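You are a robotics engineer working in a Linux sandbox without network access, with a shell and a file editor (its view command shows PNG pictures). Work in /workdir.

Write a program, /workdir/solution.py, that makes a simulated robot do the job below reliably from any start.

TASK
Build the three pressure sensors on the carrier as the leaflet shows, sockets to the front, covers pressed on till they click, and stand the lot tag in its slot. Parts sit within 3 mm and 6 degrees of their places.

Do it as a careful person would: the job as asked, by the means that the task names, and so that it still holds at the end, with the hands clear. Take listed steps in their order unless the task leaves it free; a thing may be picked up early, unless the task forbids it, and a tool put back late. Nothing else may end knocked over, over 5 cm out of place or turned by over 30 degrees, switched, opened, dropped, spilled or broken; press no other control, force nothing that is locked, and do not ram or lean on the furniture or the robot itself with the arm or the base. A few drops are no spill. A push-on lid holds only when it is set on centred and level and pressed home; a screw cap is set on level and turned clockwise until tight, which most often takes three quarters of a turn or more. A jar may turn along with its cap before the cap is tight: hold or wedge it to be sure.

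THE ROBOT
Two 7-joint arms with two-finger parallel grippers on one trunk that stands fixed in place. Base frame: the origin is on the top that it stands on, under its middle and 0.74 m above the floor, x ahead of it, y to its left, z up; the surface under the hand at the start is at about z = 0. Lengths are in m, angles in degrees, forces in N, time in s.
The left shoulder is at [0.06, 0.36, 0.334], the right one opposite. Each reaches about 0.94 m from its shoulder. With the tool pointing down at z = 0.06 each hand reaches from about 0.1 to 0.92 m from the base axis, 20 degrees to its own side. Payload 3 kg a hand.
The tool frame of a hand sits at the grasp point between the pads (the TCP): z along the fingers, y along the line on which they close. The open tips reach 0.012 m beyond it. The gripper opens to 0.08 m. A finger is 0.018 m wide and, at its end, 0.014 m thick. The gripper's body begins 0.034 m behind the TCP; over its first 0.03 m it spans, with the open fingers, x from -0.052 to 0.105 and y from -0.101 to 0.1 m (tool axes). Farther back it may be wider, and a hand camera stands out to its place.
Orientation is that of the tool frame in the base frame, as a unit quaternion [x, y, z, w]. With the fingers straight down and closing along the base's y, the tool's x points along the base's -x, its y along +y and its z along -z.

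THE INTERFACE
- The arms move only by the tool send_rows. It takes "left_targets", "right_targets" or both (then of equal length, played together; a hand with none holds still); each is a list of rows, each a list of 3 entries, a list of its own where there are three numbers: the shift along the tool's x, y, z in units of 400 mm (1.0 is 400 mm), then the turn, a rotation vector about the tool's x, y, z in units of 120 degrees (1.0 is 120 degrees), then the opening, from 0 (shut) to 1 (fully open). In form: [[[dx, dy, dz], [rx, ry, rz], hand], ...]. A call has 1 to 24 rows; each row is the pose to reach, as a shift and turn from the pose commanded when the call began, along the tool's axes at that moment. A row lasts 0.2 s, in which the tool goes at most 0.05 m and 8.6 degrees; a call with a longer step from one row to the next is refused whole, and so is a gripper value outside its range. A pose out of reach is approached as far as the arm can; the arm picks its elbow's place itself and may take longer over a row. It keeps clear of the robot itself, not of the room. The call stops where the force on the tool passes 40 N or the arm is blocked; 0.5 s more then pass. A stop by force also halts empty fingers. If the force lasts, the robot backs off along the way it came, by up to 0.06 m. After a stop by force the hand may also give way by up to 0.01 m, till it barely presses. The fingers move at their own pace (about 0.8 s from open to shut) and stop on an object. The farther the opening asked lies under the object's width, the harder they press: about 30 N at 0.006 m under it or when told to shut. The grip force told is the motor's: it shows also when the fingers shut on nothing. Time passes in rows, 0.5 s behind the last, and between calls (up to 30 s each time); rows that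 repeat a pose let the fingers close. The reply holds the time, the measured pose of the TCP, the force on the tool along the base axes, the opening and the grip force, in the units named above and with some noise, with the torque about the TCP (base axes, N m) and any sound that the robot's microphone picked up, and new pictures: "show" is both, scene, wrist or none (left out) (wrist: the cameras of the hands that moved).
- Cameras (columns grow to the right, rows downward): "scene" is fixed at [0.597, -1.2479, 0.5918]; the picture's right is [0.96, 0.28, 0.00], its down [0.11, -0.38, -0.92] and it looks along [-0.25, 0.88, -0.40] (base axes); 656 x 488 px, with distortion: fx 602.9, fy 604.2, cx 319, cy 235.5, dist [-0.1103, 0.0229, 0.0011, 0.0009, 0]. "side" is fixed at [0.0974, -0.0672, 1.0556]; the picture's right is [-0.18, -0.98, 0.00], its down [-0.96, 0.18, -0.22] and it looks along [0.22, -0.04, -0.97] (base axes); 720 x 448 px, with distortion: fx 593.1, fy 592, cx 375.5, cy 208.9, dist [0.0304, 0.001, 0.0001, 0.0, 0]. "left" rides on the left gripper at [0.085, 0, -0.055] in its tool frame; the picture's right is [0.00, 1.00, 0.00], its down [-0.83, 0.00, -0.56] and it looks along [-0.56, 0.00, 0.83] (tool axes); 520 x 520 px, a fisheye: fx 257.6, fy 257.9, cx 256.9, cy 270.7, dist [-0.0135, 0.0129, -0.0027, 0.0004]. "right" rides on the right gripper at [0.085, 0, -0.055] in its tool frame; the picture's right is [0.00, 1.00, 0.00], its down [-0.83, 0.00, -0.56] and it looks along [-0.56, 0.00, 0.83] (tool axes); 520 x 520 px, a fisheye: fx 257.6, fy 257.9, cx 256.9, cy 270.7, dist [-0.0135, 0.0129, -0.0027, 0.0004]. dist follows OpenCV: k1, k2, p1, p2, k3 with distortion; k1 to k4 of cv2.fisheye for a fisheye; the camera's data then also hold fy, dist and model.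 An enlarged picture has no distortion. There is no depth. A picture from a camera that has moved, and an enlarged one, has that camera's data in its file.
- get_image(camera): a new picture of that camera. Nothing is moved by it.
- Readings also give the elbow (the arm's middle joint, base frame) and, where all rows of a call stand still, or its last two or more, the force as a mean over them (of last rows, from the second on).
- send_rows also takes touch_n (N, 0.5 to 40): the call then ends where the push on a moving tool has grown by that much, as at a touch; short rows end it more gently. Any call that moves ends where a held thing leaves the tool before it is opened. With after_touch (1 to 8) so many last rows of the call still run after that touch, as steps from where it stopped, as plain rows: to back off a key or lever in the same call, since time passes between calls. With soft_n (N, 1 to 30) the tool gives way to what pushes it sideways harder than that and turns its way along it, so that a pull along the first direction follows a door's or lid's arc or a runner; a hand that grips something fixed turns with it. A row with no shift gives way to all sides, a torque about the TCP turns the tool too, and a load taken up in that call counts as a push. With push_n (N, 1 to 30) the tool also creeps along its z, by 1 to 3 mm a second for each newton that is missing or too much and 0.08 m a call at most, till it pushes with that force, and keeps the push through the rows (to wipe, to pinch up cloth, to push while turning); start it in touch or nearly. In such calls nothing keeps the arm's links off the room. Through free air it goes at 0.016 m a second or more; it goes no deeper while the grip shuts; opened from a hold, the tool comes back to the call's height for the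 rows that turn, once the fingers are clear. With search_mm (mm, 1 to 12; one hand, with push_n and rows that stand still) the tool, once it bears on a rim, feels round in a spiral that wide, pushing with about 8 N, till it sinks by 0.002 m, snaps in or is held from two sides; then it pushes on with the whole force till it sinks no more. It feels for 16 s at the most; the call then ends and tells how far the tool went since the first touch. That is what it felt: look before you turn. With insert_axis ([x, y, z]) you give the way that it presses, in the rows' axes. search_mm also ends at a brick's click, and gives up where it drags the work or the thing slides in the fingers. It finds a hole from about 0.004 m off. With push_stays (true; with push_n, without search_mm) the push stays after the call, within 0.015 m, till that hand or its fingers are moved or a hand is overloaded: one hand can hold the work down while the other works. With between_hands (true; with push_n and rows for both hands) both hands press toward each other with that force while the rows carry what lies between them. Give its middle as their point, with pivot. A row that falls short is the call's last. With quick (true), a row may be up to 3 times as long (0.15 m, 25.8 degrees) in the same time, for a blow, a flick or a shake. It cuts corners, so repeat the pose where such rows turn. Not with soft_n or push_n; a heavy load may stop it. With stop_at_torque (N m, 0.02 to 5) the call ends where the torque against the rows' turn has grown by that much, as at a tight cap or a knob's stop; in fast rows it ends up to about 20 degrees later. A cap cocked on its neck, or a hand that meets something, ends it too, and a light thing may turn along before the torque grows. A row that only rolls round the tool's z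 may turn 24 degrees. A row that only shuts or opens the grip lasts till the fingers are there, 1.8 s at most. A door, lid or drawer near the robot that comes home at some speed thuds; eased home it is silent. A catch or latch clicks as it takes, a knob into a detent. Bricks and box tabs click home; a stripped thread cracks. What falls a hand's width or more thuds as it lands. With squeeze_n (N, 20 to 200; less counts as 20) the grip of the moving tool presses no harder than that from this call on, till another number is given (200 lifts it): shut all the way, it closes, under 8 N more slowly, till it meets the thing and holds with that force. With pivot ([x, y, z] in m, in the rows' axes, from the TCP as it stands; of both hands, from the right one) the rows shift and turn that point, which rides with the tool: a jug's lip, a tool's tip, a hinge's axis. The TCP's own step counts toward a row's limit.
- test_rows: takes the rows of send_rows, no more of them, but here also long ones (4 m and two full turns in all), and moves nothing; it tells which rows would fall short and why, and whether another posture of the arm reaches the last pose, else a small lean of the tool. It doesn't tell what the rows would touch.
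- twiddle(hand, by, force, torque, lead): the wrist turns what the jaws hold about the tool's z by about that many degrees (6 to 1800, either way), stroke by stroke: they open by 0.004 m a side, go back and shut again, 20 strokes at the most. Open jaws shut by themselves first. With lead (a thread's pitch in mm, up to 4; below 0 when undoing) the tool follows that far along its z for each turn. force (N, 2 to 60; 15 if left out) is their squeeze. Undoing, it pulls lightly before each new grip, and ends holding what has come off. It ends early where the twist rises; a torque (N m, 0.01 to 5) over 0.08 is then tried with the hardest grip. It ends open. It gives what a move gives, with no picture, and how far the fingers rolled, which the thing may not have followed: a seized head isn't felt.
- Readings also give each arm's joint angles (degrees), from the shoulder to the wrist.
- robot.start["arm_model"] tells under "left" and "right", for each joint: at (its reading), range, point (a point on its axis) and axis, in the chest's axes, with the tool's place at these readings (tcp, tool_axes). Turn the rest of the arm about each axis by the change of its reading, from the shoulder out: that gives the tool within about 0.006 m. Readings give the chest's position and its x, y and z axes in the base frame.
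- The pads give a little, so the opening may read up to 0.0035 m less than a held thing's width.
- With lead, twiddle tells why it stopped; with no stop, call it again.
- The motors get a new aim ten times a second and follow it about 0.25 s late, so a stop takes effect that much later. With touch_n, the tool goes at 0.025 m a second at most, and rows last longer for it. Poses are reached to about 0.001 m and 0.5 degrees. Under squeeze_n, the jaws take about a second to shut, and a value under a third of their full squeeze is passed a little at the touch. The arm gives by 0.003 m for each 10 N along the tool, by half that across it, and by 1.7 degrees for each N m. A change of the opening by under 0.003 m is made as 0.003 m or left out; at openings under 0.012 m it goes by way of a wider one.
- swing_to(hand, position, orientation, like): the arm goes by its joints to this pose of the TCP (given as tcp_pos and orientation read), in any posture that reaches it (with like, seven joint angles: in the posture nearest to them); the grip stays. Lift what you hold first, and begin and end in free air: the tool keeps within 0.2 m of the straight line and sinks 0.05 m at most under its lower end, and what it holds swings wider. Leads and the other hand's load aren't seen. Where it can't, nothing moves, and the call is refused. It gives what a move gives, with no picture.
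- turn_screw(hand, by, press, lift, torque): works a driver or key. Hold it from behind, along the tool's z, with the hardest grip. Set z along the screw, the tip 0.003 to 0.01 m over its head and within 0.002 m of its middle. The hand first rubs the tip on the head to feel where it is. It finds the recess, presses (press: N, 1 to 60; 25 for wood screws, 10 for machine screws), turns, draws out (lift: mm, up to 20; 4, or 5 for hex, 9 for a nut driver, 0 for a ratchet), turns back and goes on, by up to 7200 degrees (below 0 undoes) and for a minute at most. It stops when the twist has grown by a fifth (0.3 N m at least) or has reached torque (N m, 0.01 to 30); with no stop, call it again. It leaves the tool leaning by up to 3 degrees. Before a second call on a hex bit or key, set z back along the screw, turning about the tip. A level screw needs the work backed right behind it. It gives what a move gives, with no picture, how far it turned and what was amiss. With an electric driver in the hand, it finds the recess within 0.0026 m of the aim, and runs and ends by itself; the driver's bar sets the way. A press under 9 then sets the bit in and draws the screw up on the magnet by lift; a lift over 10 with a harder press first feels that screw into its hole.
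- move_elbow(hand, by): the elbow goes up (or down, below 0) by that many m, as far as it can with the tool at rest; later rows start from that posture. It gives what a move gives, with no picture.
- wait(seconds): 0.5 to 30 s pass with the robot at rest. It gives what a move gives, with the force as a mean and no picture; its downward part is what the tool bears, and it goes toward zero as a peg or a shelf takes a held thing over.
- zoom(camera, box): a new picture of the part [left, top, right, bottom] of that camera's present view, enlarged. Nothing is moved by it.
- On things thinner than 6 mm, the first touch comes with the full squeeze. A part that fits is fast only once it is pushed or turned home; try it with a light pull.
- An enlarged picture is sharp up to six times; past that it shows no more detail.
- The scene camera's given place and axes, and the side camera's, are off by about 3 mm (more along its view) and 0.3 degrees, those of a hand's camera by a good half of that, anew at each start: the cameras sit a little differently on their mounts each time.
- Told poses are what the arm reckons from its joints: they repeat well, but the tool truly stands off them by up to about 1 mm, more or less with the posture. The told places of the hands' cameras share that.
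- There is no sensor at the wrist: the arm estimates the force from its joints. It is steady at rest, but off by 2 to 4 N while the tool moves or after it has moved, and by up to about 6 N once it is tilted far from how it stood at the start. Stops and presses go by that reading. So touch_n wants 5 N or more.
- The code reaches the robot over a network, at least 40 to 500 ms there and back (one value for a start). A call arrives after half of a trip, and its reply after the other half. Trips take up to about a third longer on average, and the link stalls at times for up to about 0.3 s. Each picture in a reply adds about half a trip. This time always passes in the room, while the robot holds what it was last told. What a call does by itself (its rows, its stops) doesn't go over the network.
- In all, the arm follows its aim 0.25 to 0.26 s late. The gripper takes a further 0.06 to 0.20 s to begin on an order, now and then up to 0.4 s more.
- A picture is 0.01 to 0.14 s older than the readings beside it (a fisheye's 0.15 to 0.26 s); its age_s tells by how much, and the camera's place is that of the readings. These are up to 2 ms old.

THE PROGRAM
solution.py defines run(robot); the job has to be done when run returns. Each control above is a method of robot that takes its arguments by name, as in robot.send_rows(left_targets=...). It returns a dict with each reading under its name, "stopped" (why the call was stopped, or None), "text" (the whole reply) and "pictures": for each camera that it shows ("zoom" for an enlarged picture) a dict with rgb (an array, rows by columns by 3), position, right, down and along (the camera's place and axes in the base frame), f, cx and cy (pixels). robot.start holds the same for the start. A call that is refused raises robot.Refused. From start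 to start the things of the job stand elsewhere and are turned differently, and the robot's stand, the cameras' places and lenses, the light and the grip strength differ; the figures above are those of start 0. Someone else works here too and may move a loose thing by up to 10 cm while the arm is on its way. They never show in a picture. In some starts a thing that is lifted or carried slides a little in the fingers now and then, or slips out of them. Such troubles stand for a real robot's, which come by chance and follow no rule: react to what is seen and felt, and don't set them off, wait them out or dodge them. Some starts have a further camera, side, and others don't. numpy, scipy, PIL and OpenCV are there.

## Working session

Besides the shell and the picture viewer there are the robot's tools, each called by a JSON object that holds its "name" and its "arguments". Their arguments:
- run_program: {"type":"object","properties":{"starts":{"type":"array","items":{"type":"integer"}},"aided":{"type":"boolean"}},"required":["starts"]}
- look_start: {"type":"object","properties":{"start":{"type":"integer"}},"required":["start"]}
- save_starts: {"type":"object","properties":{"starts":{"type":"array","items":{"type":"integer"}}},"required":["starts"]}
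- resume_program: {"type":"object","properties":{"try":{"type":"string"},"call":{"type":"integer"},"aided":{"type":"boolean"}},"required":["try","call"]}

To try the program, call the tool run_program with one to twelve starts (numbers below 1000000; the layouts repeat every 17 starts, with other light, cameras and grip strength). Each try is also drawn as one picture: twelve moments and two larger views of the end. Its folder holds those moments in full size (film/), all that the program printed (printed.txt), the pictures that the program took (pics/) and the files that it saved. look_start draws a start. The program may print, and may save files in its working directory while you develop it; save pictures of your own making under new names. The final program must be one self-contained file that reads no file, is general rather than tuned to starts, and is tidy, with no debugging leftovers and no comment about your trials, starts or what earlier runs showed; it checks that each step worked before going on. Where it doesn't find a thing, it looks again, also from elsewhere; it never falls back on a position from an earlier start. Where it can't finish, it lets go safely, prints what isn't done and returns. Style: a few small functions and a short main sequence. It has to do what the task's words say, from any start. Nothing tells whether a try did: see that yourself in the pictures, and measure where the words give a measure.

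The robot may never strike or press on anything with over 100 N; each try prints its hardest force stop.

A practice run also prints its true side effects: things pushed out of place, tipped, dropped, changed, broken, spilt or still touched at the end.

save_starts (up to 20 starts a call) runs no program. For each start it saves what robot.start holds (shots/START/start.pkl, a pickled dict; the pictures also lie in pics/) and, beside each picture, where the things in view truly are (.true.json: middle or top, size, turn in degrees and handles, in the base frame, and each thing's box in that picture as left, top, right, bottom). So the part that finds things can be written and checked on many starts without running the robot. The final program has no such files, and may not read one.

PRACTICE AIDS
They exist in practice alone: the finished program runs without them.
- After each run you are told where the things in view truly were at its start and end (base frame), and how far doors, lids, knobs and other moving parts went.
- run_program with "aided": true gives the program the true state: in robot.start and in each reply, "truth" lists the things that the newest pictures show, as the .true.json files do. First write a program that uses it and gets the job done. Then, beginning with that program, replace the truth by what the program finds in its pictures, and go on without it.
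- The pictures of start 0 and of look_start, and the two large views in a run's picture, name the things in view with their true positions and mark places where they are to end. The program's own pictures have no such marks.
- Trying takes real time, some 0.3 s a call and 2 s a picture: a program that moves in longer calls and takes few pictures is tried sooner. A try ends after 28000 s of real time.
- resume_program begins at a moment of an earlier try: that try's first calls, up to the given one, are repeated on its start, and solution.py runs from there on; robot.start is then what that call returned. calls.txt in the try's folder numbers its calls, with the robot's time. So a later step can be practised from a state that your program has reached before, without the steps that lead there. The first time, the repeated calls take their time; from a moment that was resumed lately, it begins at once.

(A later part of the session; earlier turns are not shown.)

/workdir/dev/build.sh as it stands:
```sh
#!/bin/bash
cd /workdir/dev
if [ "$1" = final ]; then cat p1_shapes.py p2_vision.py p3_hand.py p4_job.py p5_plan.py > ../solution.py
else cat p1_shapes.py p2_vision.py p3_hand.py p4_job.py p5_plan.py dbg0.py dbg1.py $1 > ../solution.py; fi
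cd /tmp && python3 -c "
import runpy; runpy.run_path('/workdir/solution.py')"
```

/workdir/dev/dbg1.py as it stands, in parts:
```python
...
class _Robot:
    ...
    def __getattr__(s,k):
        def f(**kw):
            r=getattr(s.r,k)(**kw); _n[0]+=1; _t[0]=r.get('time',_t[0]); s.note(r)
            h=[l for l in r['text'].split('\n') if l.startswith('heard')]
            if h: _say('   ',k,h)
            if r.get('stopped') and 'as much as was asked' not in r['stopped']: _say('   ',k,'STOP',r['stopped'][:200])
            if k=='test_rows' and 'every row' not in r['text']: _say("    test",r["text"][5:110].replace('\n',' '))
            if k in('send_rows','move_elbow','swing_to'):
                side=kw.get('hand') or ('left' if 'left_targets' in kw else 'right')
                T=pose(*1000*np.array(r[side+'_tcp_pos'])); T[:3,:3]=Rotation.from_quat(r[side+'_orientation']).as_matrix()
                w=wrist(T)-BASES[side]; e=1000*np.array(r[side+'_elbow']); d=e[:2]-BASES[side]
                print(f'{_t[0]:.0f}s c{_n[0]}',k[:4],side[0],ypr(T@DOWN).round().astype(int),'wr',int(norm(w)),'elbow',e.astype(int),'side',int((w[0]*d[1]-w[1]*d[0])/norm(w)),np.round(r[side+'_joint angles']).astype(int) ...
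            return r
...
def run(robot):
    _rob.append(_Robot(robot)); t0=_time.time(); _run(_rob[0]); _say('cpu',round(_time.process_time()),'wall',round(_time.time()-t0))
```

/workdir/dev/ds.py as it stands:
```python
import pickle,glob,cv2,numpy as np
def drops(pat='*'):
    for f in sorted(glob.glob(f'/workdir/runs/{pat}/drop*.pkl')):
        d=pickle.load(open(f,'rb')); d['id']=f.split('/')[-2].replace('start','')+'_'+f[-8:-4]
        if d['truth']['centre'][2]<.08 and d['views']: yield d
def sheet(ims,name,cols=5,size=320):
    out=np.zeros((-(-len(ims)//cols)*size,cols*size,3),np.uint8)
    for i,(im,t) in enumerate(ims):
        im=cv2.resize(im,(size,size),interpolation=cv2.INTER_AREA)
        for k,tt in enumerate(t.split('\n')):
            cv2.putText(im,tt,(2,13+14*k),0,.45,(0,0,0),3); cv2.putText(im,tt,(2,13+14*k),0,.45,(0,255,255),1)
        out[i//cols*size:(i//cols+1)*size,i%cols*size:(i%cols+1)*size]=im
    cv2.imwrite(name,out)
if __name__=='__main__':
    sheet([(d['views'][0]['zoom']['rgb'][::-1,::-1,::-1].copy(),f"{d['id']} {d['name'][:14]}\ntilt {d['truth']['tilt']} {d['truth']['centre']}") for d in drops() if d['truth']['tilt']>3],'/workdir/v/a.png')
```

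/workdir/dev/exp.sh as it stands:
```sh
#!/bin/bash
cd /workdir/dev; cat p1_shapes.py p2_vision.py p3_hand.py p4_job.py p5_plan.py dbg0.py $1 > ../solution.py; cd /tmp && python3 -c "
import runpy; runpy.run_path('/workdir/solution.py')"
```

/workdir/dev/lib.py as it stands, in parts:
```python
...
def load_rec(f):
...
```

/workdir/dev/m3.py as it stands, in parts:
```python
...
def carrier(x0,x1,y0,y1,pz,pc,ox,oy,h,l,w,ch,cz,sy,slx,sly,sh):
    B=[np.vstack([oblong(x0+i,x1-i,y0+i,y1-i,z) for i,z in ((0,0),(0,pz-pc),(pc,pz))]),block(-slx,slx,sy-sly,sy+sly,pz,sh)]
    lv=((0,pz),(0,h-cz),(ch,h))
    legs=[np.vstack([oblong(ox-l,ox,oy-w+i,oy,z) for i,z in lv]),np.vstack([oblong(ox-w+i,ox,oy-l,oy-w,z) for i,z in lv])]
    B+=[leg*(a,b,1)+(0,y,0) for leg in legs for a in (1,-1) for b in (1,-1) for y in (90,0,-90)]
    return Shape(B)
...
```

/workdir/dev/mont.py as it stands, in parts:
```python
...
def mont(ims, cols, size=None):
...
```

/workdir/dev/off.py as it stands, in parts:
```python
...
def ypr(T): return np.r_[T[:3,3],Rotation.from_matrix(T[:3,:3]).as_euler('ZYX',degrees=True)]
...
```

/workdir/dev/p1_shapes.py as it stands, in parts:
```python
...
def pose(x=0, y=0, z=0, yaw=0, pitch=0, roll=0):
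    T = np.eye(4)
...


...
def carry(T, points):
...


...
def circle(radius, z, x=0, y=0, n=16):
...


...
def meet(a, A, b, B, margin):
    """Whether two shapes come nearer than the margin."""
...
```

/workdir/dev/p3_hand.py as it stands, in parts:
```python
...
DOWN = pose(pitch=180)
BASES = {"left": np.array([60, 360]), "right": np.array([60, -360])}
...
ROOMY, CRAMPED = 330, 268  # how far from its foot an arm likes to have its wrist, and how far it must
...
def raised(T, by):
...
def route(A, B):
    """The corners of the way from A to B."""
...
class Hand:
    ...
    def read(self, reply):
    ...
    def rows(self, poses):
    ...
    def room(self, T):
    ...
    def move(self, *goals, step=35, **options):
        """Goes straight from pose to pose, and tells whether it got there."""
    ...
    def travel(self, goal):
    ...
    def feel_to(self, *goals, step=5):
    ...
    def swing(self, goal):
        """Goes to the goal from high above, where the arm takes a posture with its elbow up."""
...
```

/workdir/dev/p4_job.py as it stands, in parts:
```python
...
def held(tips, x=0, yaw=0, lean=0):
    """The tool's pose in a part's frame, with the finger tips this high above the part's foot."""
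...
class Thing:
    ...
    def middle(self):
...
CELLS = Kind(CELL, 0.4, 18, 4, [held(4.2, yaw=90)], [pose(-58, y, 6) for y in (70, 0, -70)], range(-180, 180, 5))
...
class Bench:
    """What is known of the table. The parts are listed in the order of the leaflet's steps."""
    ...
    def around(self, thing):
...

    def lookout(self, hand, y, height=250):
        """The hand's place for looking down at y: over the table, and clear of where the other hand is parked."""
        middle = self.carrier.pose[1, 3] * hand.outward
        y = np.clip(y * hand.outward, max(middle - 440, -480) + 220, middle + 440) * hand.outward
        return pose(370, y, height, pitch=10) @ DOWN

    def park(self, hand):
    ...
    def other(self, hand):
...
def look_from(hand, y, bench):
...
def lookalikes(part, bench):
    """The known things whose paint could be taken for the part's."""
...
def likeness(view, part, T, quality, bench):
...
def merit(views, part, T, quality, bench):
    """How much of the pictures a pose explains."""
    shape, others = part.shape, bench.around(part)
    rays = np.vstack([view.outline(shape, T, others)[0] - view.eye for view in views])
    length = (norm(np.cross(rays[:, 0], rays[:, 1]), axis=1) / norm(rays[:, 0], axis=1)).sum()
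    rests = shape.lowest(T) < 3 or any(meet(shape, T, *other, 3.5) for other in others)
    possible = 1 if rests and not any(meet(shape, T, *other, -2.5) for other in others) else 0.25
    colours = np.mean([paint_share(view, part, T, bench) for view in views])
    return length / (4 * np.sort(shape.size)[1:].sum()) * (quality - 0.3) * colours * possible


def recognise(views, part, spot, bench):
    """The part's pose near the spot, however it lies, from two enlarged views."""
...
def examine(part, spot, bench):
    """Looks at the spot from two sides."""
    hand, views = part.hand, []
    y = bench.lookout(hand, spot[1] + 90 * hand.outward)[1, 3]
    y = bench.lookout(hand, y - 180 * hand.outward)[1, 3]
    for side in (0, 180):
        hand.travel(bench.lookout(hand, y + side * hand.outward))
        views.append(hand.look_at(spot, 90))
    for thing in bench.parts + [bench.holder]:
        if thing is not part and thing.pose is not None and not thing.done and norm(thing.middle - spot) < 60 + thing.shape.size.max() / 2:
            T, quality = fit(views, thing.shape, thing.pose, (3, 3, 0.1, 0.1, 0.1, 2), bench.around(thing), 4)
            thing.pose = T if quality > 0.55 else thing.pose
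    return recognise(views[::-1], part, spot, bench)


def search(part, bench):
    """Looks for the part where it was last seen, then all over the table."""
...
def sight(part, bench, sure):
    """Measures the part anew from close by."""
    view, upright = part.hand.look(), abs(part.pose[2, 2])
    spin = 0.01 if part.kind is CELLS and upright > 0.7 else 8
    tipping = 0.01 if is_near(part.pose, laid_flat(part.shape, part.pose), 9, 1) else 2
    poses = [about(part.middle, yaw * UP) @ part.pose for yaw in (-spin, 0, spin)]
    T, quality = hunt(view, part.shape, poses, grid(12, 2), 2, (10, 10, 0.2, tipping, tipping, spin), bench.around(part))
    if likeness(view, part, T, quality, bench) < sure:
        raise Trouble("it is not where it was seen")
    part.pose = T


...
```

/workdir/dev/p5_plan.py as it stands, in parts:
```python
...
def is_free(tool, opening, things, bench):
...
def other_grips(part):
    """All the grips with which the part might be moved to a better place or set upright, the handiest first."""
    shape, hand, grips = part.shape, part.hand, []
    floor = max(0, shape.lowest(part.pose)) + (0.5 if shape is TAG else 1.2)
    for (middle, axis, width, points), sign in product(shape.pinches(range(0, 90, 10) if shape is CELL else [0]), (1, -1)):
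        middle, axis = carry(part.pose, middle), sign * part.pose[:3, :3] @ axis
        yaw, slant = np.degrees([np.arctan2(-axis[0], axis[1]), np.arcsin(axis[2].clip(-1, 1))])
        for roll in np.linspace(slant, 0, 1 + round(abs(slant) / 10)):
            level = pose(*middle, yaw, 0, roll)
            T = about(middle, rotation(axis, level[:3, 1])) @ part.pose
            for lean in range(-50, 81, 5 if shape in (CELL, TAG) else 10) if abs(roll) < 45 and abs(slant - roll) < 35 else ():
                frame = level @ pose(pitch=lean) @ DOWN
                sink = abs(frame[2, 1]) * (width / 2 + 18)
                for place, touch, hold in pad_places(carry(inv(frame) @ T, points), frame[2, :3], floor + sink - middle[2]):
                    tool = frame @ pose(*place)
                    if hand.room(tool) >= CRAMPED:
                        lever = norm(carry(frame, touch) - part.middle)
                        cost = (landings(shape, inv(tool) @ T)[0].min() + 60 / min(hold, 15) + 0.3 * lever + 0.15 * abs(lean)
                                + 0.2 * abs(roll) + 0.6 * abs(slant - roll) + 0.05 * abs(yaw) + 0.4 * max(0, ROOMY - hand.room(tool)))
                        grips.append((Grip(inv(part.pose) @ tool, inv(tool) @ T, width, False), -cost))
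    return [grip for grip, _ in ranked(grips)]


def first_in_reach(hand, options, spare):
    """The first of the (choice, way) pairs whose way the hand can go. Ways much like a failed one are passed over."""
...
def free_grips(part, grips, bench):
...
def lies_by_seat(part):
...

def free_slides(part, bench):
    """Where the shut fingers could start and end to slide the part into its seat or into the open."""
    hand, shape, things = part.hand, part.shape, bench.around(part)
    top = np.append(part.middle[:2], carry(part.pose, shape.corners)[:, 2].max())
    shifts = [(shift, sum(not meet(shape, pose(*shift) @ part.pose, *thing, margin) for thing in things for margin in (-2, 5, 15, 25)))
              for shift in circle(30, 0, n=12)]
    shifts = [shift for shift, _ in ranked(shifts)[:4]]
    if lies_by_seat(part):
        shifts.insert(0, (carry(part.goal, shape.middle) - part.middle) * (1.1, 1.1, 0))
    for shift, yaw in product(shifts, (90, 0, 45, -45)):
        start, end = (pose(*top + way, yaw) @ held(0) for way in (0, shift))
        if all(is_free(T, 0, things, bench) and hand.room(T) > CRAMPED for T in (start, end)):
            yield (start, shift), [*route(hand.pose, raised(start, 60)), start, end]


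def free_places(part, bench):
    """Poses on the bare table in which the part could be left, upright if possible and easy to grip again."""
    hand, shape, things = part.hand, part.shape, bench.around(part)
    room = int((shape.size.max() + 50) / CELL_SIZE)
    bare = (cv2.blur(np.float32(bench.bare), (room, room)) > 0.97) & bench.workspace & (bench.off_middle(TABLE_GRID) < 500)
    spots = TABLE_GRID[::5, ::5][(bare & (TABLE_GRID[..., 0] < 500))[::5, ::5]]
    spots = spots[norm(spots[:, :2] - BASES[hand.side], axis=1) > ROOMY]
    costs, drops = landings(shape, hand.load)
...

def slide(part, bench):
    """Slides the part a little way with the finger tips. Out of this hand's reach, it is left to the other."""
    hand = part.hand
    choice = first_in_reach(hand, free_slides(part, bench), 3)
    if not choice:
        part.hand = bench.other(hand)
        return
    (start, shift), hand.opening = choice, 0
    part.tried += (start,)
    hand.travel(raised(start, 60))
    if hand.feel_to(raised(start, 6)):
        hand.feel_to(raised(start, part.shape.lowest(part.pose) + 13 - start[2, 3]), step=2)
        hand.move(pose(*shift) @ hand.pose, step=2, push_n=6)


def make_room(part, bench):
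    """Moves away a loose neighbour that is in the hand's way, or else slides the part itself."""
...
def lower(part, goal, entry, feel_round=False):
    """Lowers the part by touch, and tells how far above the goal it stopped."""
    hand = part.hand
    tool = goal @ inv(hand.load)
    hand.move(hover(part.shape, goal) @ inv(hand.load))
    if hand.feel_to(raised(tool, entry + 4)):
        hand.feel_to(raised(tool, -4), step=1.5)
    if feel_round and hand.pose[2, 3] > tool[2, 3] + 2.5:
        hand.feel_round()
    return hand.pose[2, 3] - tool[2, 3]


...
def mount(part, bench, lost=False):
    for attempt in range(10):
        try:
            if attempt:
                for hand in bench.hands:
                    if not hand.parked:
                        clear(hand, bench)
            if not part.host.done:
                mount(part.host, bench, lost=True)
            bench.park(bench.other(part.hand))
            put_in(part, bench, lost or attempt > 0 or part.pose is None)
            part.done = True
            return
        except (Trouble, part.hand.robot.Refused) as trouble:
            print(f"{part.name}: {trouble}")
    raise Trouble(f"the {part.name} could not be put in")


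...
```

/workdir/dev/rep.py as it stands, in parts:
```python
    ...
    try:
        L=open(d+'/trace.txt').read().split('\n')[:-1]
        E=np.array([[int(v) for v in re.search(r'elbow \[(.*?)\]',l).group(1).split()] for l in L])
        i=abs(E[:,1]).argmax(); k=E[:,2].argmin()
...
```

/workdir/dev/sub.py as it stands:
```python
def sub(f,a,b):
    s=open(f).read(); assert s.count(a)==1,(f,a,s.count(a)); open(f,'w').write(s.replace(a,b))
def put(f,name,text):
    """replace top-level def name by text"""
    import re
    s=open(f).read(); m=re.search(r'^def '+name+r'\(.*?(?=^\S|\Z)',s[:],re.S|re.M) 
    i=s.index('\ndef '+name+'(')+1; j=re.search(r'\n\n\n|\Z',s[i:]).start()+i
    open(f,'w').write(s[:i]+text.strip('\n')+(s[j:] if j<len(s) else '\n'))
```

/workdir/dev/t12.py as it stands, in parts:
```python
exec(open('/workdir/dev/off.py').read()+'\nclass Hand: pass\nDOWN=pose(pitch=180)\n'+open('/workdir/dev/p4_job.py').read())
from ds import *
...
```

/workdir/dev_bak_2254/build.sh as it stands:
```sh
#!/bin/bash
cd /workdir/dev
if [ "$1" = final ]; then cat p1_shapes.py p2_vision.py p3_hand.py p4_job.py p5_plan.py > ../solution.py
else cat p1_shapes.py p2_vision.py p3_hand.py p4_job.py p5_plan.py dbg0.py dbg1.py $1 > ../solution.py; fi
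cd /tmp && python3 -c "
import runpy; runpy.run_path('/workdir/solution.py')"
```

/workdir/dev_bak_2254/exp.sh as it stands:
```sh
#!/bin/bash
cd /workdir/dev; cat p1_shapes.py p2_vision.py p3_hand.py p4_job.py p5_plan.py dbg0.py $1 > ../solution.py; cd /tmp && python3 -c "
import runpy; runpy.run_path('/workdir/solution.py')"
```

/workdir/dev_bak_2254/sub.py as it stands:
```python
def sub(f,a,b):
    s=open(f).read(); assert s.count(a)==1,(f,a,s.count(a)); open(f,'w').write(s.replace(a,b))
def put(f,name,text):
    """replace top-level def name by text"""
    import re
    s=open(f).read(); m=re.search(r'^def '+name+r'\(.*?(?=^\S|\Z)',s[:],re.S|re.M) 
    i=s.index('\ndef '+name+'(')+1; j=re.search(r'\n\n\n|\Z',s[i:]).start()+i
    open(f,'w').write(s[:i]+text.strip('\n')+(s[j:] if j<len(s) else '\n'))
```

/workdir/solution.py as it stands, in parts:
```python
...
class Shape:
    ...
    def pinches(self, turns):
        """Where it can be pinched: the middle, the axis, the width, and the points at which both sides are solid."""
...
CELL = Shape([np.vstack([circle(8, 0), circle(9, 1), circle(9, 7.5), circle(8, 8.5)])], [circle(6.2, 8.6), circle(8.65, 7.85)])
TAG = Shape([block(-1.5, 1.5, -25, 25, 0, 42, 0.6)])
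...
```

```bash
cd /workdir; python3 - <<'E'
import sys; sys.path.insert(0,'dev')
from sub import *
f='dev/p5_plan.py'
put(f,'free_slides','''
def free_slides(part, bench):
    """Where the shut fingers could start, and how far they could go, to slide the part into its seat or into the open."""
    hand, shape, things = part.hand, part.shape, bench.around(part)
    top, foot = np.append(part.middle[:2], carry(part.pose, shape.corners)[:, 2].max()), BASES[hand.side]

    def openness(shift):
        clear = sum(not meet(shape, pose(*shift) @ part.pose, *thing, margin) for thing in things for margin in (-2, 5, 15, 25))
        return clear + 0.2 * min(170, norm((top + shift)[:2] - foot))

    shifts = sorted(circle(30, 0, n=12), key=openness)[:-5:-1]
    if lies_by_seat(part):
        shifts.insert(0, (carry(part.goal, shape.middle) - part.middle) * (1.1, 1.1, 0))
    heading = np.degrees(np.arctan2(*(top[:2] - foot)[::-1]))
    tools = [held(0, yaw=yaw) for yaw in (90, 0, 45, -45)]
    tools += [pose(yaw=heading + yaw) @ held(0, x, lean=lean)
              for lean, x in ((30, -2), (45, 2), (53, 7), (58, 9)) for yaw in (0, 15, -15, 30, -30, 45, -45)]
    for shift, tool in product(shifts, tools):
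        start, end = (pose(*top + way) @ tool for way in (0, shift))
        if all(hand.room(T) > CRAMPED and is_free(raised(T, -1), 0, things, bench) for T in (start, end)):
            yield (start, shift), [*route(hand.pose, raised(start, 60)), start, end]
''')
put(f,'slide','''
def slide(part, bench):
    """Slides the part a little way with the finger tips. Out of this hand's reach, it is left to the other."""
    hand = part.hand
    choice = first_in_reach(hand, free_slides(part, bench), 1)
    if not choice:
        part.hand = bench.other(hand)
        return
    (start, shift), hand.opening = choice, 0
    part.tried += (start,)
    hand.travel(raised(start, 60))
    if hand.feel_to(raised(start, 6)) and not hand.feel_to(raised(start, -4), step=1):
        pressed = raised(hand.pose, -1.5)
        hand.move(pressed, pose(*shift) @ pressed, step=3, touch_n=25)
        part.pose = pose(*shift) @ part.pose
''')
sub(f,"""    if hand.feel_to(raised(tool, entry + 4)):
        hand.feel_to(raised(tool, -4), step=1.5)
    if feel""","""    if hand.feel_to(raised(tool, entry + 4)):
        hand.feel_to(raised(tool, -3), step=1)
    if feel""")
f='dev/p4_job.py'
sub(f,"if likeness(view, part, T, quality, bench) < sure:","if likeness(view, part, T, quality, bench) < sure * (0.7 if part.kind is CELLS else 1):")
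sub(f,"""    shape, others = part.shape, bench.around(part)
    rays =""","""    shape, others = part.shape, bench.around(part)
    if any(t.kind is part.kind and norm(t.middle - carry(T, shape.middle)) < 6.5 for t in lookalikes(part, bench)):
        return 0
    rays =""")
sub('dev/dbg1.py',"""            if k=='test_rows' and""","""            if r.get('stopped') and 'as much as was asked' in r['stopped']: print('   TOUCH',r['stopped'][:200],file=_trace)
            if k=='test_rows' and""")
sub('dev/rep.py',"L=open(d+'/trace.txt').read().split('\\n')[:-1]","L=[l for l in open(d+'/trace.txt').read().split('\\n')[:-1] if 'elbow' in l]")
E
cat > dev/t27.py <<'E'
exec(open('/workdir/dev/lib.py').read())
def zxy(T): return np.r_[T[:3,3],Rotation.from_matrix((T@DOWN)[:3,:3]).as_euler('ZXY',degrees=True)].round().astype(int)
d,b,p,V=load_rec(sorted(glob.glob('/workdir/runs/030_start2/rec*.pkl'))[0]); print(ypr(d['result'][0]),d['result'][1],d['t']['centre'])
print(ypr(recognise(V,p,d['spot'],b)[0]))
p.pose=pose(163,-313,6); t=time.time()
for (s,sh),w in list(free_slides(p,b))[:12]: print(zxy(s),sh.round())
print(time.time()-t)
E
python3 dev/t27.py; ls runs/030_start2/rec*.pkl | head -1;  python3 - <<'E'
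import cv2,glob,sys,numpy as np
sys.path.insert(0,'/workdir/dev'); from mont import mont
fs=sorted(glob.glob('/workdir/runs/030_start2/d012*_rec*.png'))
cv2.imwrite('/workdir/v/a.png',mont([cv2.imread(f) for f in fs[:2]],2))
E
```

```text
[ 163.31 -315.36    8.7    46.92   20.44  -18.67] 0.6516038471618358 [0.163, -0.313, 0.01]
[ 163.31 -315.36    8.7    46.92   20.44  -18.67]
[ 167 -307   29   55    0   53] [15. 27.  0.]
[ 168 -306   28   55    0   58] [15. 27.  0.]
[ 166 -305   28   70    0   58] [15. 27.  0.]
[ 166 -305   28   70    0   58] [27. 15.  0.]
[ 169 -310   29   25    0   53] [ 0. 31.  0.]
[ 168 -309   29   40    0   53] [ 0. 31.  0.]
[ 170 -312   29   10    0   53] [ 0. 31.  0.]
[ 167 -307   29   55    0   53] [ 0. 31.  0.]
[ 170 -314   29   -5    0   53] [ 0. 31.  0.]
[ 170 -307   28   40    0   58] [ 0. 31.  0.]
[ 168 -306   28   55    0   58] [ 0. 31.  0.]
[ 166 -305   28   70    0   58] [ 0. 31.  0.]
0.2884371280670166
runs/030_start2/rec0129.pkl
```

View /workdir/v/a.png

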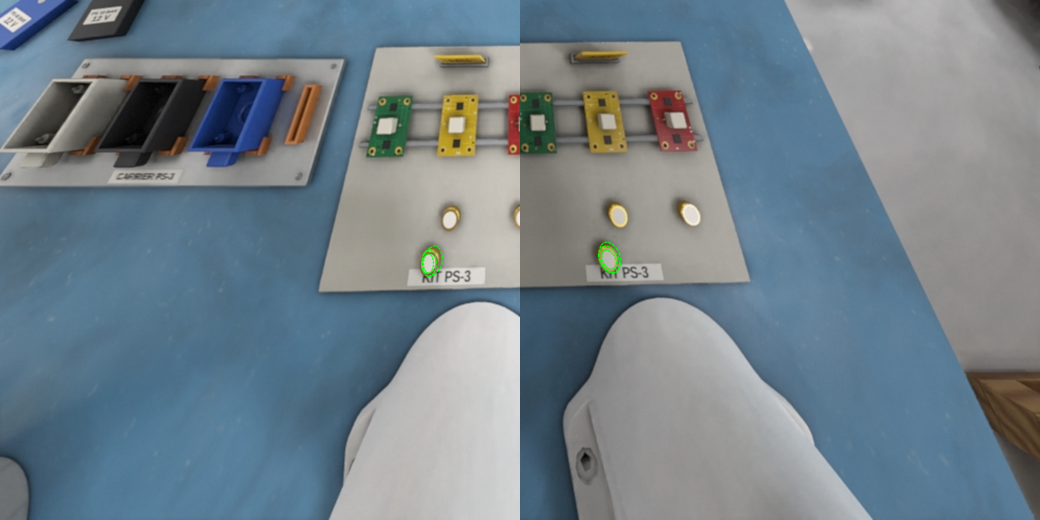

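```bash
cd /workdir; python3 - <<'E'
import sys; sys.path.insert(0,'dev')
from sub import *
f='dev/p4_job.py'
sub(f,'''    def lookout(self, hand, y, height=250):''','''    def lookout(self, hand, y, height=250, lean=10):''')
sub(f,"return pose(370, y, height, pitch=10) @ DOWN","return pose(406 - 210 * np.sin(np.radians(lean)), y, height, pitch=lean) @ DOWN")
sub(f,"hand.travel(bench.lookout(hand, y + side * hand.outward))","hand.travel(bench.lookout(hand, y + side * hand.outward, lean=np.clip((370 - spot[0]) / 6, 10, 35)))")
sub('dev/p5_plan.py',"not hand.feel_to(raised(start, -4), step=1)","not hand.feel_to(raised(start, -8), step=1)")
E
dev/build.sh; sed -n 110,116p runs/030_start2/calls.txt
```

```text
110 177.2 s send_rows
111 178.1 s test_rows
112 181.6 s send_rows
113 182.8 s wait
114 183.1 s get_image
115 184.2 s send_rows
116 185.4 s send_rows
```

{"name": "resume_program", "arguments": {"try": "030_start2", "call": 120, "aided": true}}

```text
start 2: the program ran to its end; ended at 231 s after 22 calls; force stops 0; side effects: none; picture: runs/032_start2/film.png
truly, at the start (base frame, m): lot tag middle [0.341, -0.326, 0.027], turned -89.0 degrees; white sensor housing middle [0.211, 0.295, 0.014], turned -100.0 degrees; pressure cell middle [0.192, -0.258, 0.01], turned -89.0 degrees; red sensor board middle [0.275, -0.401, 0.02], turned -89.0 degrees; black sensor housing middle [0.212, 0.382, 0.014], turned -115.0 degrees; pressure cell middle [0.193, -0.328, 0.01], turned -89.0 degrees; green sensor board middle [0.273, -0.253, 0.02], turned -89.0 degrees; blue sensor housing middle [0.201, 0.206, 0.014], turned -116.0 degrees; pressure cell middle [0.194, -0.398, 0.01], turned -89.0 degrees; yellow sensor board middle [0.274, -0.327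, 0.02], turned -89.0 degrees; white sensor cover middle [0.516, 0.383, 0.005], turned -94.0 degrees; black sensor cover middle [0.407, 0.154, 0.005], turned -82.0 degrees; blue sensor cover middle [0.4, 0.257, 0.005], turned -115.0 degrees; leaflet middle [0.588, 0.029, 0.133], turned -88.0 degrees; sensor parts holder middle [0.251, -0.327, 0.008], turned -89.0 degrees
truly, at the end (base frame, m): lot tag middle [0.341, -0.326, 0.027], turned -89.0 degrees; white sensor housing middle [0.278, 0.085, 0.022], turned -90.0 degrees; pressure cell middle [0.163, -0.313, 0.01], turned -89.0 degrees; red sensor board middle [0.275, -0.401, 0.02], turned -89.0 degrees; black sensor housing middle [0.278, -0.005, 0.022], turned -90.0 degrees; pressure cell middle [0.193, -0.328, 0.01], turned -89.0 degrees; green sensor board middle [0.273, -0.253, 0.02], turned -89.0 degrees; blue sensor housing middle [0.278, -0.095, 0.022], turned -90.0 degrees; pressure cell middle [0.194, -0.398, 0.01], turned -89.0 degrees; yellow sensor board middle [0.274, -0.327, 0.02], turned -89.0 degrees; white sensor cover middle [0.516, 0.383, 0.005], turned -94.0 degrees; black sensor cover middle [0.407, 0.154, 0.005], turned -82.0 degrees; blue sensor cover middle [0.4, 0.257, 0.005], turned -115.0 degrees; sensor parts holder middle [0.251, -0.327, 0.008], turned -89.0 degrees
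the carrier is not where it was seen
Not done: blue housing, black housing, white housing, cell of the white housing, cell of the black housing, cell of the blue housing, red board, green board, yellow board, white cover, black cover, blue cover, lot tag
```

```bash
cd /workdir; python3 dev/rep.py 032 | cut -c1-1200; grep -h TOUCH runs/032*/trace.txt | cut -c1-200 | head -4
```

```text
== 032_start2 t 231s elbow max|y| [ -44 -390  641] c1 min z [ 203 -290  618] c15
  [c17 calibrate the carrier is not where it was seen] [c17 survey blue housing MISSING] [c17 survey black housing MISSING] [c17 survey white housing MISSING] [c17 survey cell of the white housing MISSING] [c17 survey cell of the black housing MISSING] [c17 survey cell of the blue housing MISSING] [c17 survey red board MISSING] [c17 survey green board MISSING] [c17 survey yellow board MISSING] [c17 survey white cover MISSING] [c17 survey black cover MISSING] [c17 survey blue cover MISSING] [c17 survey lot tag MISSING] 
  cpu 5 wall 26
```

```bash
cd /workdir; cat >> dev/dbg1.py <<'E'


_put0=put_in
def put_in(part,b,lost):
    _pickle.dump(dict(bench={o.name:(o.pose,o.done) for o in (b.carrier,b.holder,b.leaflet,*b.parts)},err=[h.camera_error for h in b.hands],bare=np.packbits(b.bare)),open(f'state{_n[0]:04}.pkl','wb'))
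    return _put0(part,b,lost)
E
cat > dev/resume.py <<'E'
"""python3 dev/resume.py runs/030_start2/state0123.pkl [extra hook]: debug build that begins from that state"""
import sys,pickle,base64,zlib,subprocess,re,numpy as np,os
d=pickle.load(open(sys.argv[1],'rb'))
s={k:d[k] for k in('bench','err','bare') if k in d}
if 'err' not in s:
    L=open(os.path.dirname(sys.argv[1])+'/log.txt').read()
    s['err']=[np.array(re.search(f'cal {h} \\[(.*?)\\]',L).group(1).split(),float) for h in('left','right')]
open('/workdir/dev/_resume.py','w').write(f'''

import base64 as _b64,zlib as _z
def survey(b):
    s=_pickle.loads(_z.decompress(_b64.b64decode({base64.b64encode(zlib.compress(pickle.dumps(s)))!r})))
    for o in (b.carrier,b.holder,b.leaflet,*b.parts): o.pose,o.done=s['bench'][o.name]
    for h,e in zip(b.hands,s['err']): h.camera_error=e
    if 'bare' in s: b.bare=np.unpackbits(s['bare'])[:b.bare.size].reshape(b.bare.shape).astype(bool)
    else:
        for h,y in ((0,0),(0,350),(1,-370)): look_from(b.hands[h],y,b)
_m1=mount
def mount(p,b,lost=False):
    if not p.done: _m1(p,b,lost)
''')
subprocess.run(['/workdir/dev/build.sh',' '.join(['_resume.py']+sys.argv[2:])])
E
cat > dev/only_cells.py <<'E'
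_m2=mount
def mount(p,b,lost=False):
    if p.name=='cell of the white housing': _m2(p,b,lost)
E
python3 dev/resume.py runs/030_start2/rec0129.pkl only_cells.py
```

```text
(no output)
```

{"name": "resume_program", "arguments": {"try": "030_start2", "call": 120, "aided": true}}

```text
start 2: the program ran to its end; ended at 1077 s after 1413 calls; force stops 0; side effects: none; picture: runs/033_start2/film.png
truly, at the start (base frame, m): lot tag middle [0.341, -0.326, 0.027], turned -89.0 degrees; white sensor housing middle [0.211, 0.295, 0.014], turned -100.0 degrees; pressure cell middle [0.192, -0.258, 0.01], turned -89.0 degrees; red sensor board middle [0.275, -0.401, 0.02], turned -89.0 degrees; black sensor housing middle [0.212, 0.382, 0.014], turned -115.0 degrees; pressure cell middle [0.193, -0.328, 0.01], turned -89.0 degrees; green sensor board middle [0.273, -0.253, 0.02], turned -89.0 degrees; blue sensor housing middle [0.201, 0.206, 0.014], turned -116.0 degrees; pressure cell middle [0.194, -0.398, 0.01], turned -89.0 degrees; yellow sensor board middle [0.274, -0.327, 0.02], turned -89.0 degrees; white sensor cover middle [0.516, 0.383, 0.005], turned -94.0 degrees; black sensor cover middle [0.407, 0.154, 0.005], turned -82.0 degrees; blue sensor cover middle [0.4, 0.257, 0.005], turned -115.0 degrees; leaflet middle [0.588, 0.029, 0.133], turned -88.0 degrees; sensor parts holder middle [0.251, -0.327, 0.008], turned -89.0 degrees
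truly, at the end (base frame, m): lot tag middle [0.341, -0.326, 0.027], turned -89.0 degrees; white sensor housing middle [0.278, 0.085, 0.022], turned -90.0 degrees; pressure cell middle [0.163, -0.313, 0.01], turned -89.0 degrees; red sensor board middle [0.275, -0.401, 0.02], turned -89.0 degrees; black sensor housing middle [0.278, -0.005, 0.022], turned -90.0 degrees; pressure cell middle [0.193, -0.328, 0.01], turned -89.0 degrees; green sensor board middle [0.273, -0.253, 0.02], turned -89.0 degrees; blue sensor housing middle [0.278, -0.095, 0.022], turned -90.0 degrees; pressure cell middle [0.194, -0.398, 0.01], turned -89.0 degrees; yellow sensor board middle [0.274, -0.327, 0.02], turned -89.0 degrees; white sensor cover middle [0.516, 0.383, 0.005], turned -94.0 degrees; black sensor cover middle [0.407, 0.154, 0.005], turned -82.0 degrees; blue sensor cover middle [0.4, 0.257, 0.005], turned -115.0 degrees; sensor parts holder middle [0.251, -0.327, 0.008], turned -89.0 degrees
cell of the white housing: it is not where it was seen
cell of the white housing: there was no room to grip it
cell of the white housing: there was no room to grip it
cell of the white housing: there was no room to grip it
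cell of the white housing: there was no room to grip it
cell of the white housing: there was no room to grip it
cell of the white housing: there was no room to grip it
cell of the white housing: there was no room to grip it
cell of the white housing: there was no room to grip it
cell of the white housing: there was no room to grip it
the cell of the white housing could not be put in
Not done: cell of the white housing, cell of the black housing, cell of the blue housing, red board, green board, yellow board, white cover, black cover, blue cover, lot tag
```

```bash
cd /workdir; python3 dev/rep.py 033 | cut -c1-1200; grep -h TOUCH runs/033*/trace.txt | cut -c1-200 | head -2; grep -v "test hand" runs/033*/log.txt | cut -c1-180 | head -30
```

```text
== 033_start2 t 1077s elbow max|y| [ -44 -390  641] c1 min z [190 177 571] c751
  O5 [c25 sight it is not where it was seen] r0/0:0.76 [c73 SLIDE left [369 435 330   0   0  10]] [c73 ROOM] [c73 take there was no room to grip it] r0/0:0.9 [c359 SLIDE right [ 370 -444  331    0    0   10]] [c359 ROOM] [c359 take there was no room to grip it] r0/0:0.65 [c408 SLIDE left [370 435 330   0   0  10]] [c408 ROOM] [c408 take there was no room to grip it] r0/0:0.97 [c694 SLIDE right [ 369 -444  330    0    0   10]] [c694 ROOM] [c694 take there was no room to grip it] r0/0:0.75 [c741 SLIDE left [369 435 331   0   0  10]] [c741 ROOM] [c741 take there was no room to grip it] r0/0:1.0 [c1027 SLIDE right [ 370 -444  330    0    0   10]] [c1027 ROOM] [c1027 take there was no room to grip it] r0/0:0.75 [c1079 SLIDE left [370 435 330   0   0  10]] [c1079 ROOM] [c1079 take there was no room to grip it] r0/0:0.91 [c1365 SLIDE right [ 370 -444  330    0    0   10]] [c1365 ROOM] [c1365 take there was no room to grip it] r0/0:0.72 [c1409 SLIDE left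 [370 436 331   0   0  10]] [c1409 ROOM] [c1409 take there was no room to grip it] 
  cpu 473 wall 1255
216s c22  grip cell of the white housing right OTHER land 5 tool [ 195 -253   22   51    0   50] w 18 38.23131885315053
222s c25   ! sight it is not where it was seen
222s c25  sight cell of the white housing [ 192.  -257.     6.     0.8   -0.     0. ] 0.0 | est-true [29.  56.   0.3] yaw 1.0 tilt 0
222s c25  took cell of the white housing w 38.8 None
239s c40  recog cell of the white housing [ 160. -312.    9.] [ 162.3 -311.5    6.3   60.6   -0.     0. ] tilt 0 M 0.76 | est-true [-0.7  1.5  0.5] yaw 1.0 tilt 0
239s c41     test  hand would fall short: row 4 (row 4: the arm would meet the robot's body; short by 0.027 m and 0.0 degre
239s c42     test  hand would fall short: row 4 (row 4: the arm would meet the robot's body; short by 0.027 m and 0.0 degre
239s c43     test  hand would fall short: row 4 (row 4: the arm would meet the robot's body; short by 0.013 m and 0.0 degre
239s c44     test  hand would fall short: row 4 (row 4: the arm would meet the robot's body; short by 0.015 m and 0.0 degre
239s c45     test  hand would fall short: row 4 (row 4: the arm would meet the robot's body; short by 0.027 m and 0.0 degre
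239s c46     test  hand would fall short: row 4 (row 4: the arm would meet the robot's body; short by 0.027 m and 0.0 degre
239s c47     test  hand would fall short: row 4 (row 4: the arm would meet the robot's body; short by 0.013 m and 0.0 degre
239s c48     test  hand would fall short: row 4 (row 4: the arm would meet the robot's body; short by 0.015 m and 0.0 degre
239s c49     test  hand would fall short: row 3, 4, 5 (row 3: the arm would meet the robot's body; short by 0.005 m and 0.0
239s c50     test  hand would fall short: row 4 (row 4: the arm would meet the robot's body; short by 0.029 m and 0.0 degre
239s c51     test  hand would fall short: row 3, 4, 5 (row 3: the arm would meet the robot's body; short by 0.03 m and 0.0 
239s c52     test  hand would fall short: row 4 (row 4: the arm would meet the robot's body; short by 0.027 m and 0.0 degre
239s c53     test  hand would fall short: row 4 (row 4: the arm would meet the robot's body; short by 0.027 m and 0.0 degre
239s c54     test  hand would fall short: row 4 (row 4: the arm would meet the robot's body; short by 0.013 m and 0.0 degre
239s c55     test  hand would fall short: row 4 (row 4: the arm would meet the robot's body; short by 0.015 m and 0.0 degre
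239s c56     test  hand would fall short: row 4 (row 4: the arm would meet the robot's body; short by 0.027 m and 0.0 degre
239s c57     test  hand would fall short: row 4 (row 4: the arm would meet the robot's body; short by 0.027 m and 0.0 degre
239s c58     test  hand would fall short: row 4 (row 4: the arm would meet the robot's body; short by 0.013 m and 0.0 degre
239s c59     test  hand would fall short: row 4 (row 4: the arm would meet the robot's body; short by 0.015 m and 0.0 degre
239s c60     test  hand would fall short: row 4, 5 (row 4: the arm would meet the robot's body; short by 0.045 m and 0.0 de
239s c61     test  hand would fall short: row 3, 4, 5 (row 3: the arm would meet the robot's body; short by 0.017 m and 0.0
239s c62     test  hand would fall short: row 4 (row 4: the arm would meet the robot's body; short by 0.027 m and 0.0 degre
239s c63     test  hand would fall short: row 4 (row 4: the arm would meet the robot's body; short by 0.027 m and 0.0 degre
239s c64     test  hand would fall short: row 4 (row 4: the arm would meet the robot's body; short by 0.013 m and 0.0 degre
239s c65     test  hand would fall short: row 4 (row 4: the arm would meet the robot's body; short by 0.015 m and 0.0 degre
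```

```bash
cd /workdir; cat > dev/e15.py <<'E'
import re
def run(robot):
    left,right=Hand(robot,'left'),Hand(robot,'right'); b=Bench(left,right); b.carrier.pose=pose(285,0)
    out=open('out.txt','w'); b.park(left); right.swing(pose(300,-360,200,pitch=45)@DOWN)
    def reach(hand,head,z,yaw,lean,roll=0):
        P=[pose(60,-360,0,head)@pose(r,0,z)@held(0,yaw=yaw,lean=lean)@pose(roll=roll) for r in (260,60)]
        t=robot.test_rows(**hand.rows(P))['text']; m=re.search(r'row (\d): (.*?); short by (\S+) m',t)
        return '  ok ' if not m else f'{60+1000*float(m.group(3)):4.0f}'+('b' if 'body' in m.group(2) else 'o' if 'other' in m.group(2) else 'j') if m.group(1)=='2' else '  -- '
    for head in (0,25,-25,60):
        for lean in (45,53,60,70):
            print('head',head,'lean',lean,'z:',*(reach(right,head,z,0,lean) for z in (8,15,40,120)),'| yaw:',*(reach(right,head,15,y,lean) for y in (-45,-30,-15,15,30,45)),file=out,flush=True)
    right.swing(pose(370,-444,330,pitch=10)@DOWN); right.move(pose(250,-700,520,-60,pitch=10)@DOWN)
    left.swing(pose(370,0,250,pitch=10)@DOWN); left.move(pose(330,-200,200,0,pitch=0)@DOWN)
    for head in (25,60):
        for lean in (-25,0,30,53):
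            print('LEFT head',head,'lean',lean,'| yaw:',*(reach(left,head,15,y,lean) for y in (-210,-180,-150,-120,-60,-30,0,30,60)),file=out,flush=True)
E
dev/exp.sh e15.py
```

```text
(no output)
```

{"name": "run_program", "arguments": {"starts": [2], "aided": true}}

```text
start 2: the program ran to its end; ended at 63 s after 246 calls; force stops 0; side effects: none; picture: runs/034_start2/film.png
truly, at the start (base frame, m): lot tag middle [0.341, -0.326, 0.027], turned -89.0 degrees; white sensor housing middle [0.211, 0.295, 0.014], turned -100.0 degrees; pressure cell middle [0.192, -0.258, 0.01], turned -89.0 degrees; red sensor board middle [0.275, -0.401, 0.02], turned -89.0 degrees; black sensor housing middle [0.212, 0.382, 0.014], turned -115.0 degrees; pressure cell middle [0.193, -0.328, 0.01], turned -89.0 degrees; green sensor board middle [0.273, -0.253, 0.02], turned -89.0 degrees; blue sensor housing middle [0.201, 0.206, 0.014], turned -116.0 degrees; pressure cell middle [0.194, -0.398, 0.01], turned -89.0 degrees; yellow sensor board middle [0.274, -0.327, 0.02], turned -89.0 degrees; white sensor cover middle [0.516, 0.383, 0.005], turned -94.0 degrees; black sensor cover middle [0.407, 0.154, 0.005], turned -82.0 degrees; blue sensor cover middle [0.4, 0.257, 0.005], turned -115.0 degrees; leaflet middle [0.588, 0.029, 0.133], turned -88.0 degrees; sensor parts holder middle [0.251, -0.327, 0.008], turned -89.0 degrees
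truly, at the end (base frame, m): lot tag middle [0.341, -0.326, 0.027], turned -89.0 degrees; white sensor housing middle [0.211, 0.295, 0.014], turned -100.0 degrees; pressure cell middle [0.192, -0.258, 0.01], turned -89.0 degrees; red sensor board middle [0.275, -0.401, 0.02], turned -89.0 degrees; black sensor housing middle [0.212, 0.382, 0.014], turned -115.0 degrees; pressure cell middle [0.193, -0.328, 0.01], turned -89.0 degrees; green sensor board middle [0.273, -0.253, 0.02], turned -89.0 degrees; blue sensor housing middle [0.201, 0.206, 0.014], turned -116.0 degrees; pressure cell middle [0.194, -0.398, 0.01], turned -89.0 degrees; yellow sensor board middle [0.274, -0.327, 0.02], turned -89.0 degrees; white sensor cover middle [0.516, 0.383, 0.005], turned -94.0 degrees; black sensor cover middle [0.407, 0.154, 0.005], turned -82.0 degrees; blue sensor cover middle [0.4, 0.257, 0.005], turned -115.0 degrees; sensor parts holder middle [0.251, -0.327, 0.008], turned -89.0 degrees; leaflet middle [0.588, 0.029, 0.133], turned -88.0 degrees
```

```bash
cd /workdir; cat runs/034_start2/out.txt
```

```text
head 0 lean 45 z:  135b  135b  117j  110b | yaw:  140b  137b  137b  137b  137b  143b
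head 0 lean 53 z:  120b  121b  112b  112b | yaw:  140b  126b  122b  122b  130b  144b
head 0 lean 60 z:  107b  108b  111b  111b | yaw:  141b  126b  114b  119b  133b  145b
head 0 lean 70 z:   89b  108b  110b  110b | yaw:  143b  129b  116b  121b  133b  146b
head 25 lean 45 z:  137b  138b  117j  128j | yaw:  142b  139b  139b  139b  138b  145b
head 25 lean 53 z:  122b  122b  113b  113b | yaw:  143b  129b  124b  125b  132b  145b
head 25 lean 60 z:  109b  110b  113b  112b | yaw:  144b  130b  118b  119b  133b  146b
head 25 lean 70 z:   91b  110b  111b  112b | yaw:  146b  133b  119b  121b  135b  148b
head -25 lean 45 z:  131b  132b  117j  108b | yaw:  135b  133b  133b  133b  132b  141b
head -25 lean 53 z:  118b  118b  108b  108j | yaw:  137b  121b  119b  119b  129b  141b
head -25 lean 60 z:  104b  105b  109b  109b | yaw:  138b  123b  110b  116b  130b  143b
head -25 lean 70 z:   88b  107b  108b  108b | yaw:  140b  124b  112b  118b  132b  144b
head 60 lean 45 z:  138b  138b  117j  126j | yaw:  145b  139b  140b  140b  139b  144b
head 60 lean 53 z:  122b  124b  112b  111b | yaw:  145b  131b  125b  125b  130b  145b
head 60 lean 60 z:  110b  110b  112b  112b | yaw:  146b  133b  119b  119b  132b  146b
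head 60 lean 70 z:   91b  110b  112b  111b | yaw:  148b  135b  121b  121b  134b  148b
LEFT head 25 lean -25 | yaw:   --   133b  136b  173b  216b  211o  233b   --    -- 
LEFT head 25 lean 0 | yaw:   --   156b  156b  193b  190b  195b  213b  198o   -- 
LEFT head 25 lean 30 | yaw:   --   229b  205o  230b  166o  160b  164b  160b  169b
LEFT head 25 lean 53 | yaw:   --    --    --    --    --   130b  123b  131b  155b
LEFT head 60 lean -25 | yaw:  137b  132b  137b  171b  218b  233b   --    --    -- 
LEFT head 60 lean 0 | yaw:  163o  163o  163o  191b  193b  193b  213b   --    -- 
LEFT head 60 lean 30 | yaw:   --    --   208b  221o  169b  160b  165b  160b  198o
LEFT head 60 lean 53 | yaw:   --    --    --   235b  155b  132b  123b  130b   -- 
```

```bash
cd /workdir; grep "c6[5-9] \|c7[0-3] " runs/033*/log.txt | cut -c1-150; cat > dev/t27.py <<'E'
exec(open('/workdir/dev/lib.py').read())
def zxy(T): return np.r_[T[:3,3],Rotation.from_matrix((T@DOWN)[:3,:3]).as_euler('ZXY',degrees=True)].round().astype(int)
d,b,p,V=load_rec(sorted(glob.glob('/workdir/runs/033_start2/rec*.pkl'))[0]); p.pose=d['result'][0]
for (s,sh),w in list(free_slides(p,b))[:22]: print(zxy(s),sh.round(),round(norm(s[:2,3]-(60,-360))))
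E
python3 dev/t27.py
```

```text
239s c65     test  hand would fall short: row 4 (row 4: the arm would meet the robot's body; short by 0.015 m and 0.0 degre
239s c66     test  hand would fall short: row 3, 4 (row 3: the arm would meet the robot's body; short by 0.025 m and 0.0 de
239s c67     test  hand would fall short: row 3, 4 (row 3: the arm would meet the robot's body; short by 0.022 m and 0.0 de
239s c68     test  hand would fall short: row 3, 4, 5 (row 3: the arm would meet the robot's body; short by 0.038 m and 0.0
239s c69     test  hand would fall short: row 4 (row 4: the arm would meet the robot's body; short by 0.018 m and 0.0 degre
239s c70     test  hand would fall short: row 3, 4 (row 3: the arm would meet the robot's body; short by 0.008 m and 0.0 de
239s c71     test  hand would fall short: row 4, 5 (row 4: the arm would meet the robot's body; short by 0.059 m and 0.0 de
239s c72     test  hand would fall short: row 3, 4, 5 (row 3: the arm would meet the robot's body; short by 0.013 m and 0.0
239s c73     test  hand would fall short: row 3, 4 (row 3: the arm would meet the robot's body; short by 0.004 m and 0.0 de
239s c73   ! SLIDE left [369 435 330   0   0  10]
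239s c73   ! ROOM
239s c73   ! take there was no room to grip it
239s c73  took cell of the white housing w 55.1 None
[ 166 -306   29   55    0   53] [15. 27.  0.] 119
[ 167 -304   29   55    0   58] [15. 27.  0.] 121
[ 165 -303   29   70    0   58] [15. 27.  0.] 120
[ 165 -303   29   70    0   58] [27. 15.  0.] 120
[ 169 -308   29   25    0   53] [ 0. 31.  0.] 120
[ 168 -307   29   40    0   53] [ 0. 31.  0.] 120
[ 169 -310   29   10    0   53] [ 0. 31.  0.] 120
[ 166 -306   29   55    0   53] [ 0. 31.  0.] 119
[ 169 -312   29   -5    0   53] [ 0. 31.  0.] 119
[ 169 -306   29   40    0   58] [ 0. 31.  0.] 122
[ 167 -304   29   55    0   58] [ 0. 31.  0.] 121
[ 165 -303   29   70    0   58] [ 0. 31.  0.] 120
[ 165 -303   29   70    0   58] [31.  0.  0.] 120
```

```bash
cd /workdir; python3 - <<'E'
import sys; sys.path.insert(0,'dev')
from sub import *
f='dev/p5_plan.py'
sub(f,"((30, -2), (45, 2), (53, 7), (58, 9))","((30, -2), (45, 2), (50, 6), (55, 9), (59, 10))")
sub(f,"""            for lean in range(-50, 81, 5 if shape in (CELL, TAG) else 10) if abs(roll) < 45 and abs(slant - roll) < 35 else ():
""","""            for lean in leans if abs(roll) < 45 and abs(slant - roll) < 35 else ():
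""")
sub(f,"""    for (middle, axis, width, points), sign in product(shape.pinches(""","""    leans = [*range(-50, 81, 5), 47.5] if shape in (CELL, TAG) else range(-50, 81, 10)
    for (middle, axis, width, points), sign in product(shape.pinches(""")
E
cat >> dev/t27.py <<'E'
for f in ('029_start2/rec0292.pkl','029_start4/rec0293.pkl'):
    d,b,p,V=load_rec('/workdir/runs/'+f); p.pose=b.holder.pose@CELLS.places[1]
    F=[g for g,_ in free_grips(p,other_grips(p),b)]; print(len(F))
    for g,o in F[:5]: print(zxy(p.pose@g.tool),o,round(norm((p.pose@g.tool)[:2,3]-(60,-360))))
E
python3 dev/t27.py | tail -22; python3 dev/resume.py runs/030_start2/rec0129.pkl only_cells.py; sed -i 's/for attempt in range(10)/for attempt in range(4)/' solution.py
```

```text
[ 167 -308   29   40    0   50] [ 0. 31.  0.] 119
[ 168 -310   29   10    0   50] [ 0. 31.  0.] 119
[ 166 -307   29   55    0   50] [ 0. 31.  0.] 118
[ 168 -312   29   -5    0   50] [ 0. 31.  0.] 118
[ 169 -306   29   40    0   55] [ 0. 31.  0.] 122
[ 167 -304   29   55    0   55] [ 0. 31.  0.] 121
[ 165 -303   29   70    0   55] [ 0. 31.  0.] 120
[ 167 -308   29   40    0   50] [31.  0.  0.] 119
[ 166 -307   29   55    0   50] [31.  0.  0.] 118
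[ 165 -303   29   70    0   55] [31.  0.  0.] 120
46
[ 196 -325   22   31    0   45] 38.23131885315053 141
[ 194 -326   22   31    0   45] 38.23131885315053 138
[ 196 -324   21   41    0   47] 38.23131885315053 141
[ 194 -326   21   41    0   47] 38.23131885315053 138
[ 195 -325   22   41    0   47] 38.23131885315053 139
38
[ 202 -349   22  -26    0   45] 38.23131885315053 143
[ 202 -345   22   34    0   45] 38.23131885315053 143
[ 199 -347   22    4    0   40] 38.23131885315053 140
[ 200 -346   22   34    0   45] 38.23131885315053 140
[ 200 -347   22  -26    0   45] 38.23131885315053 141
```

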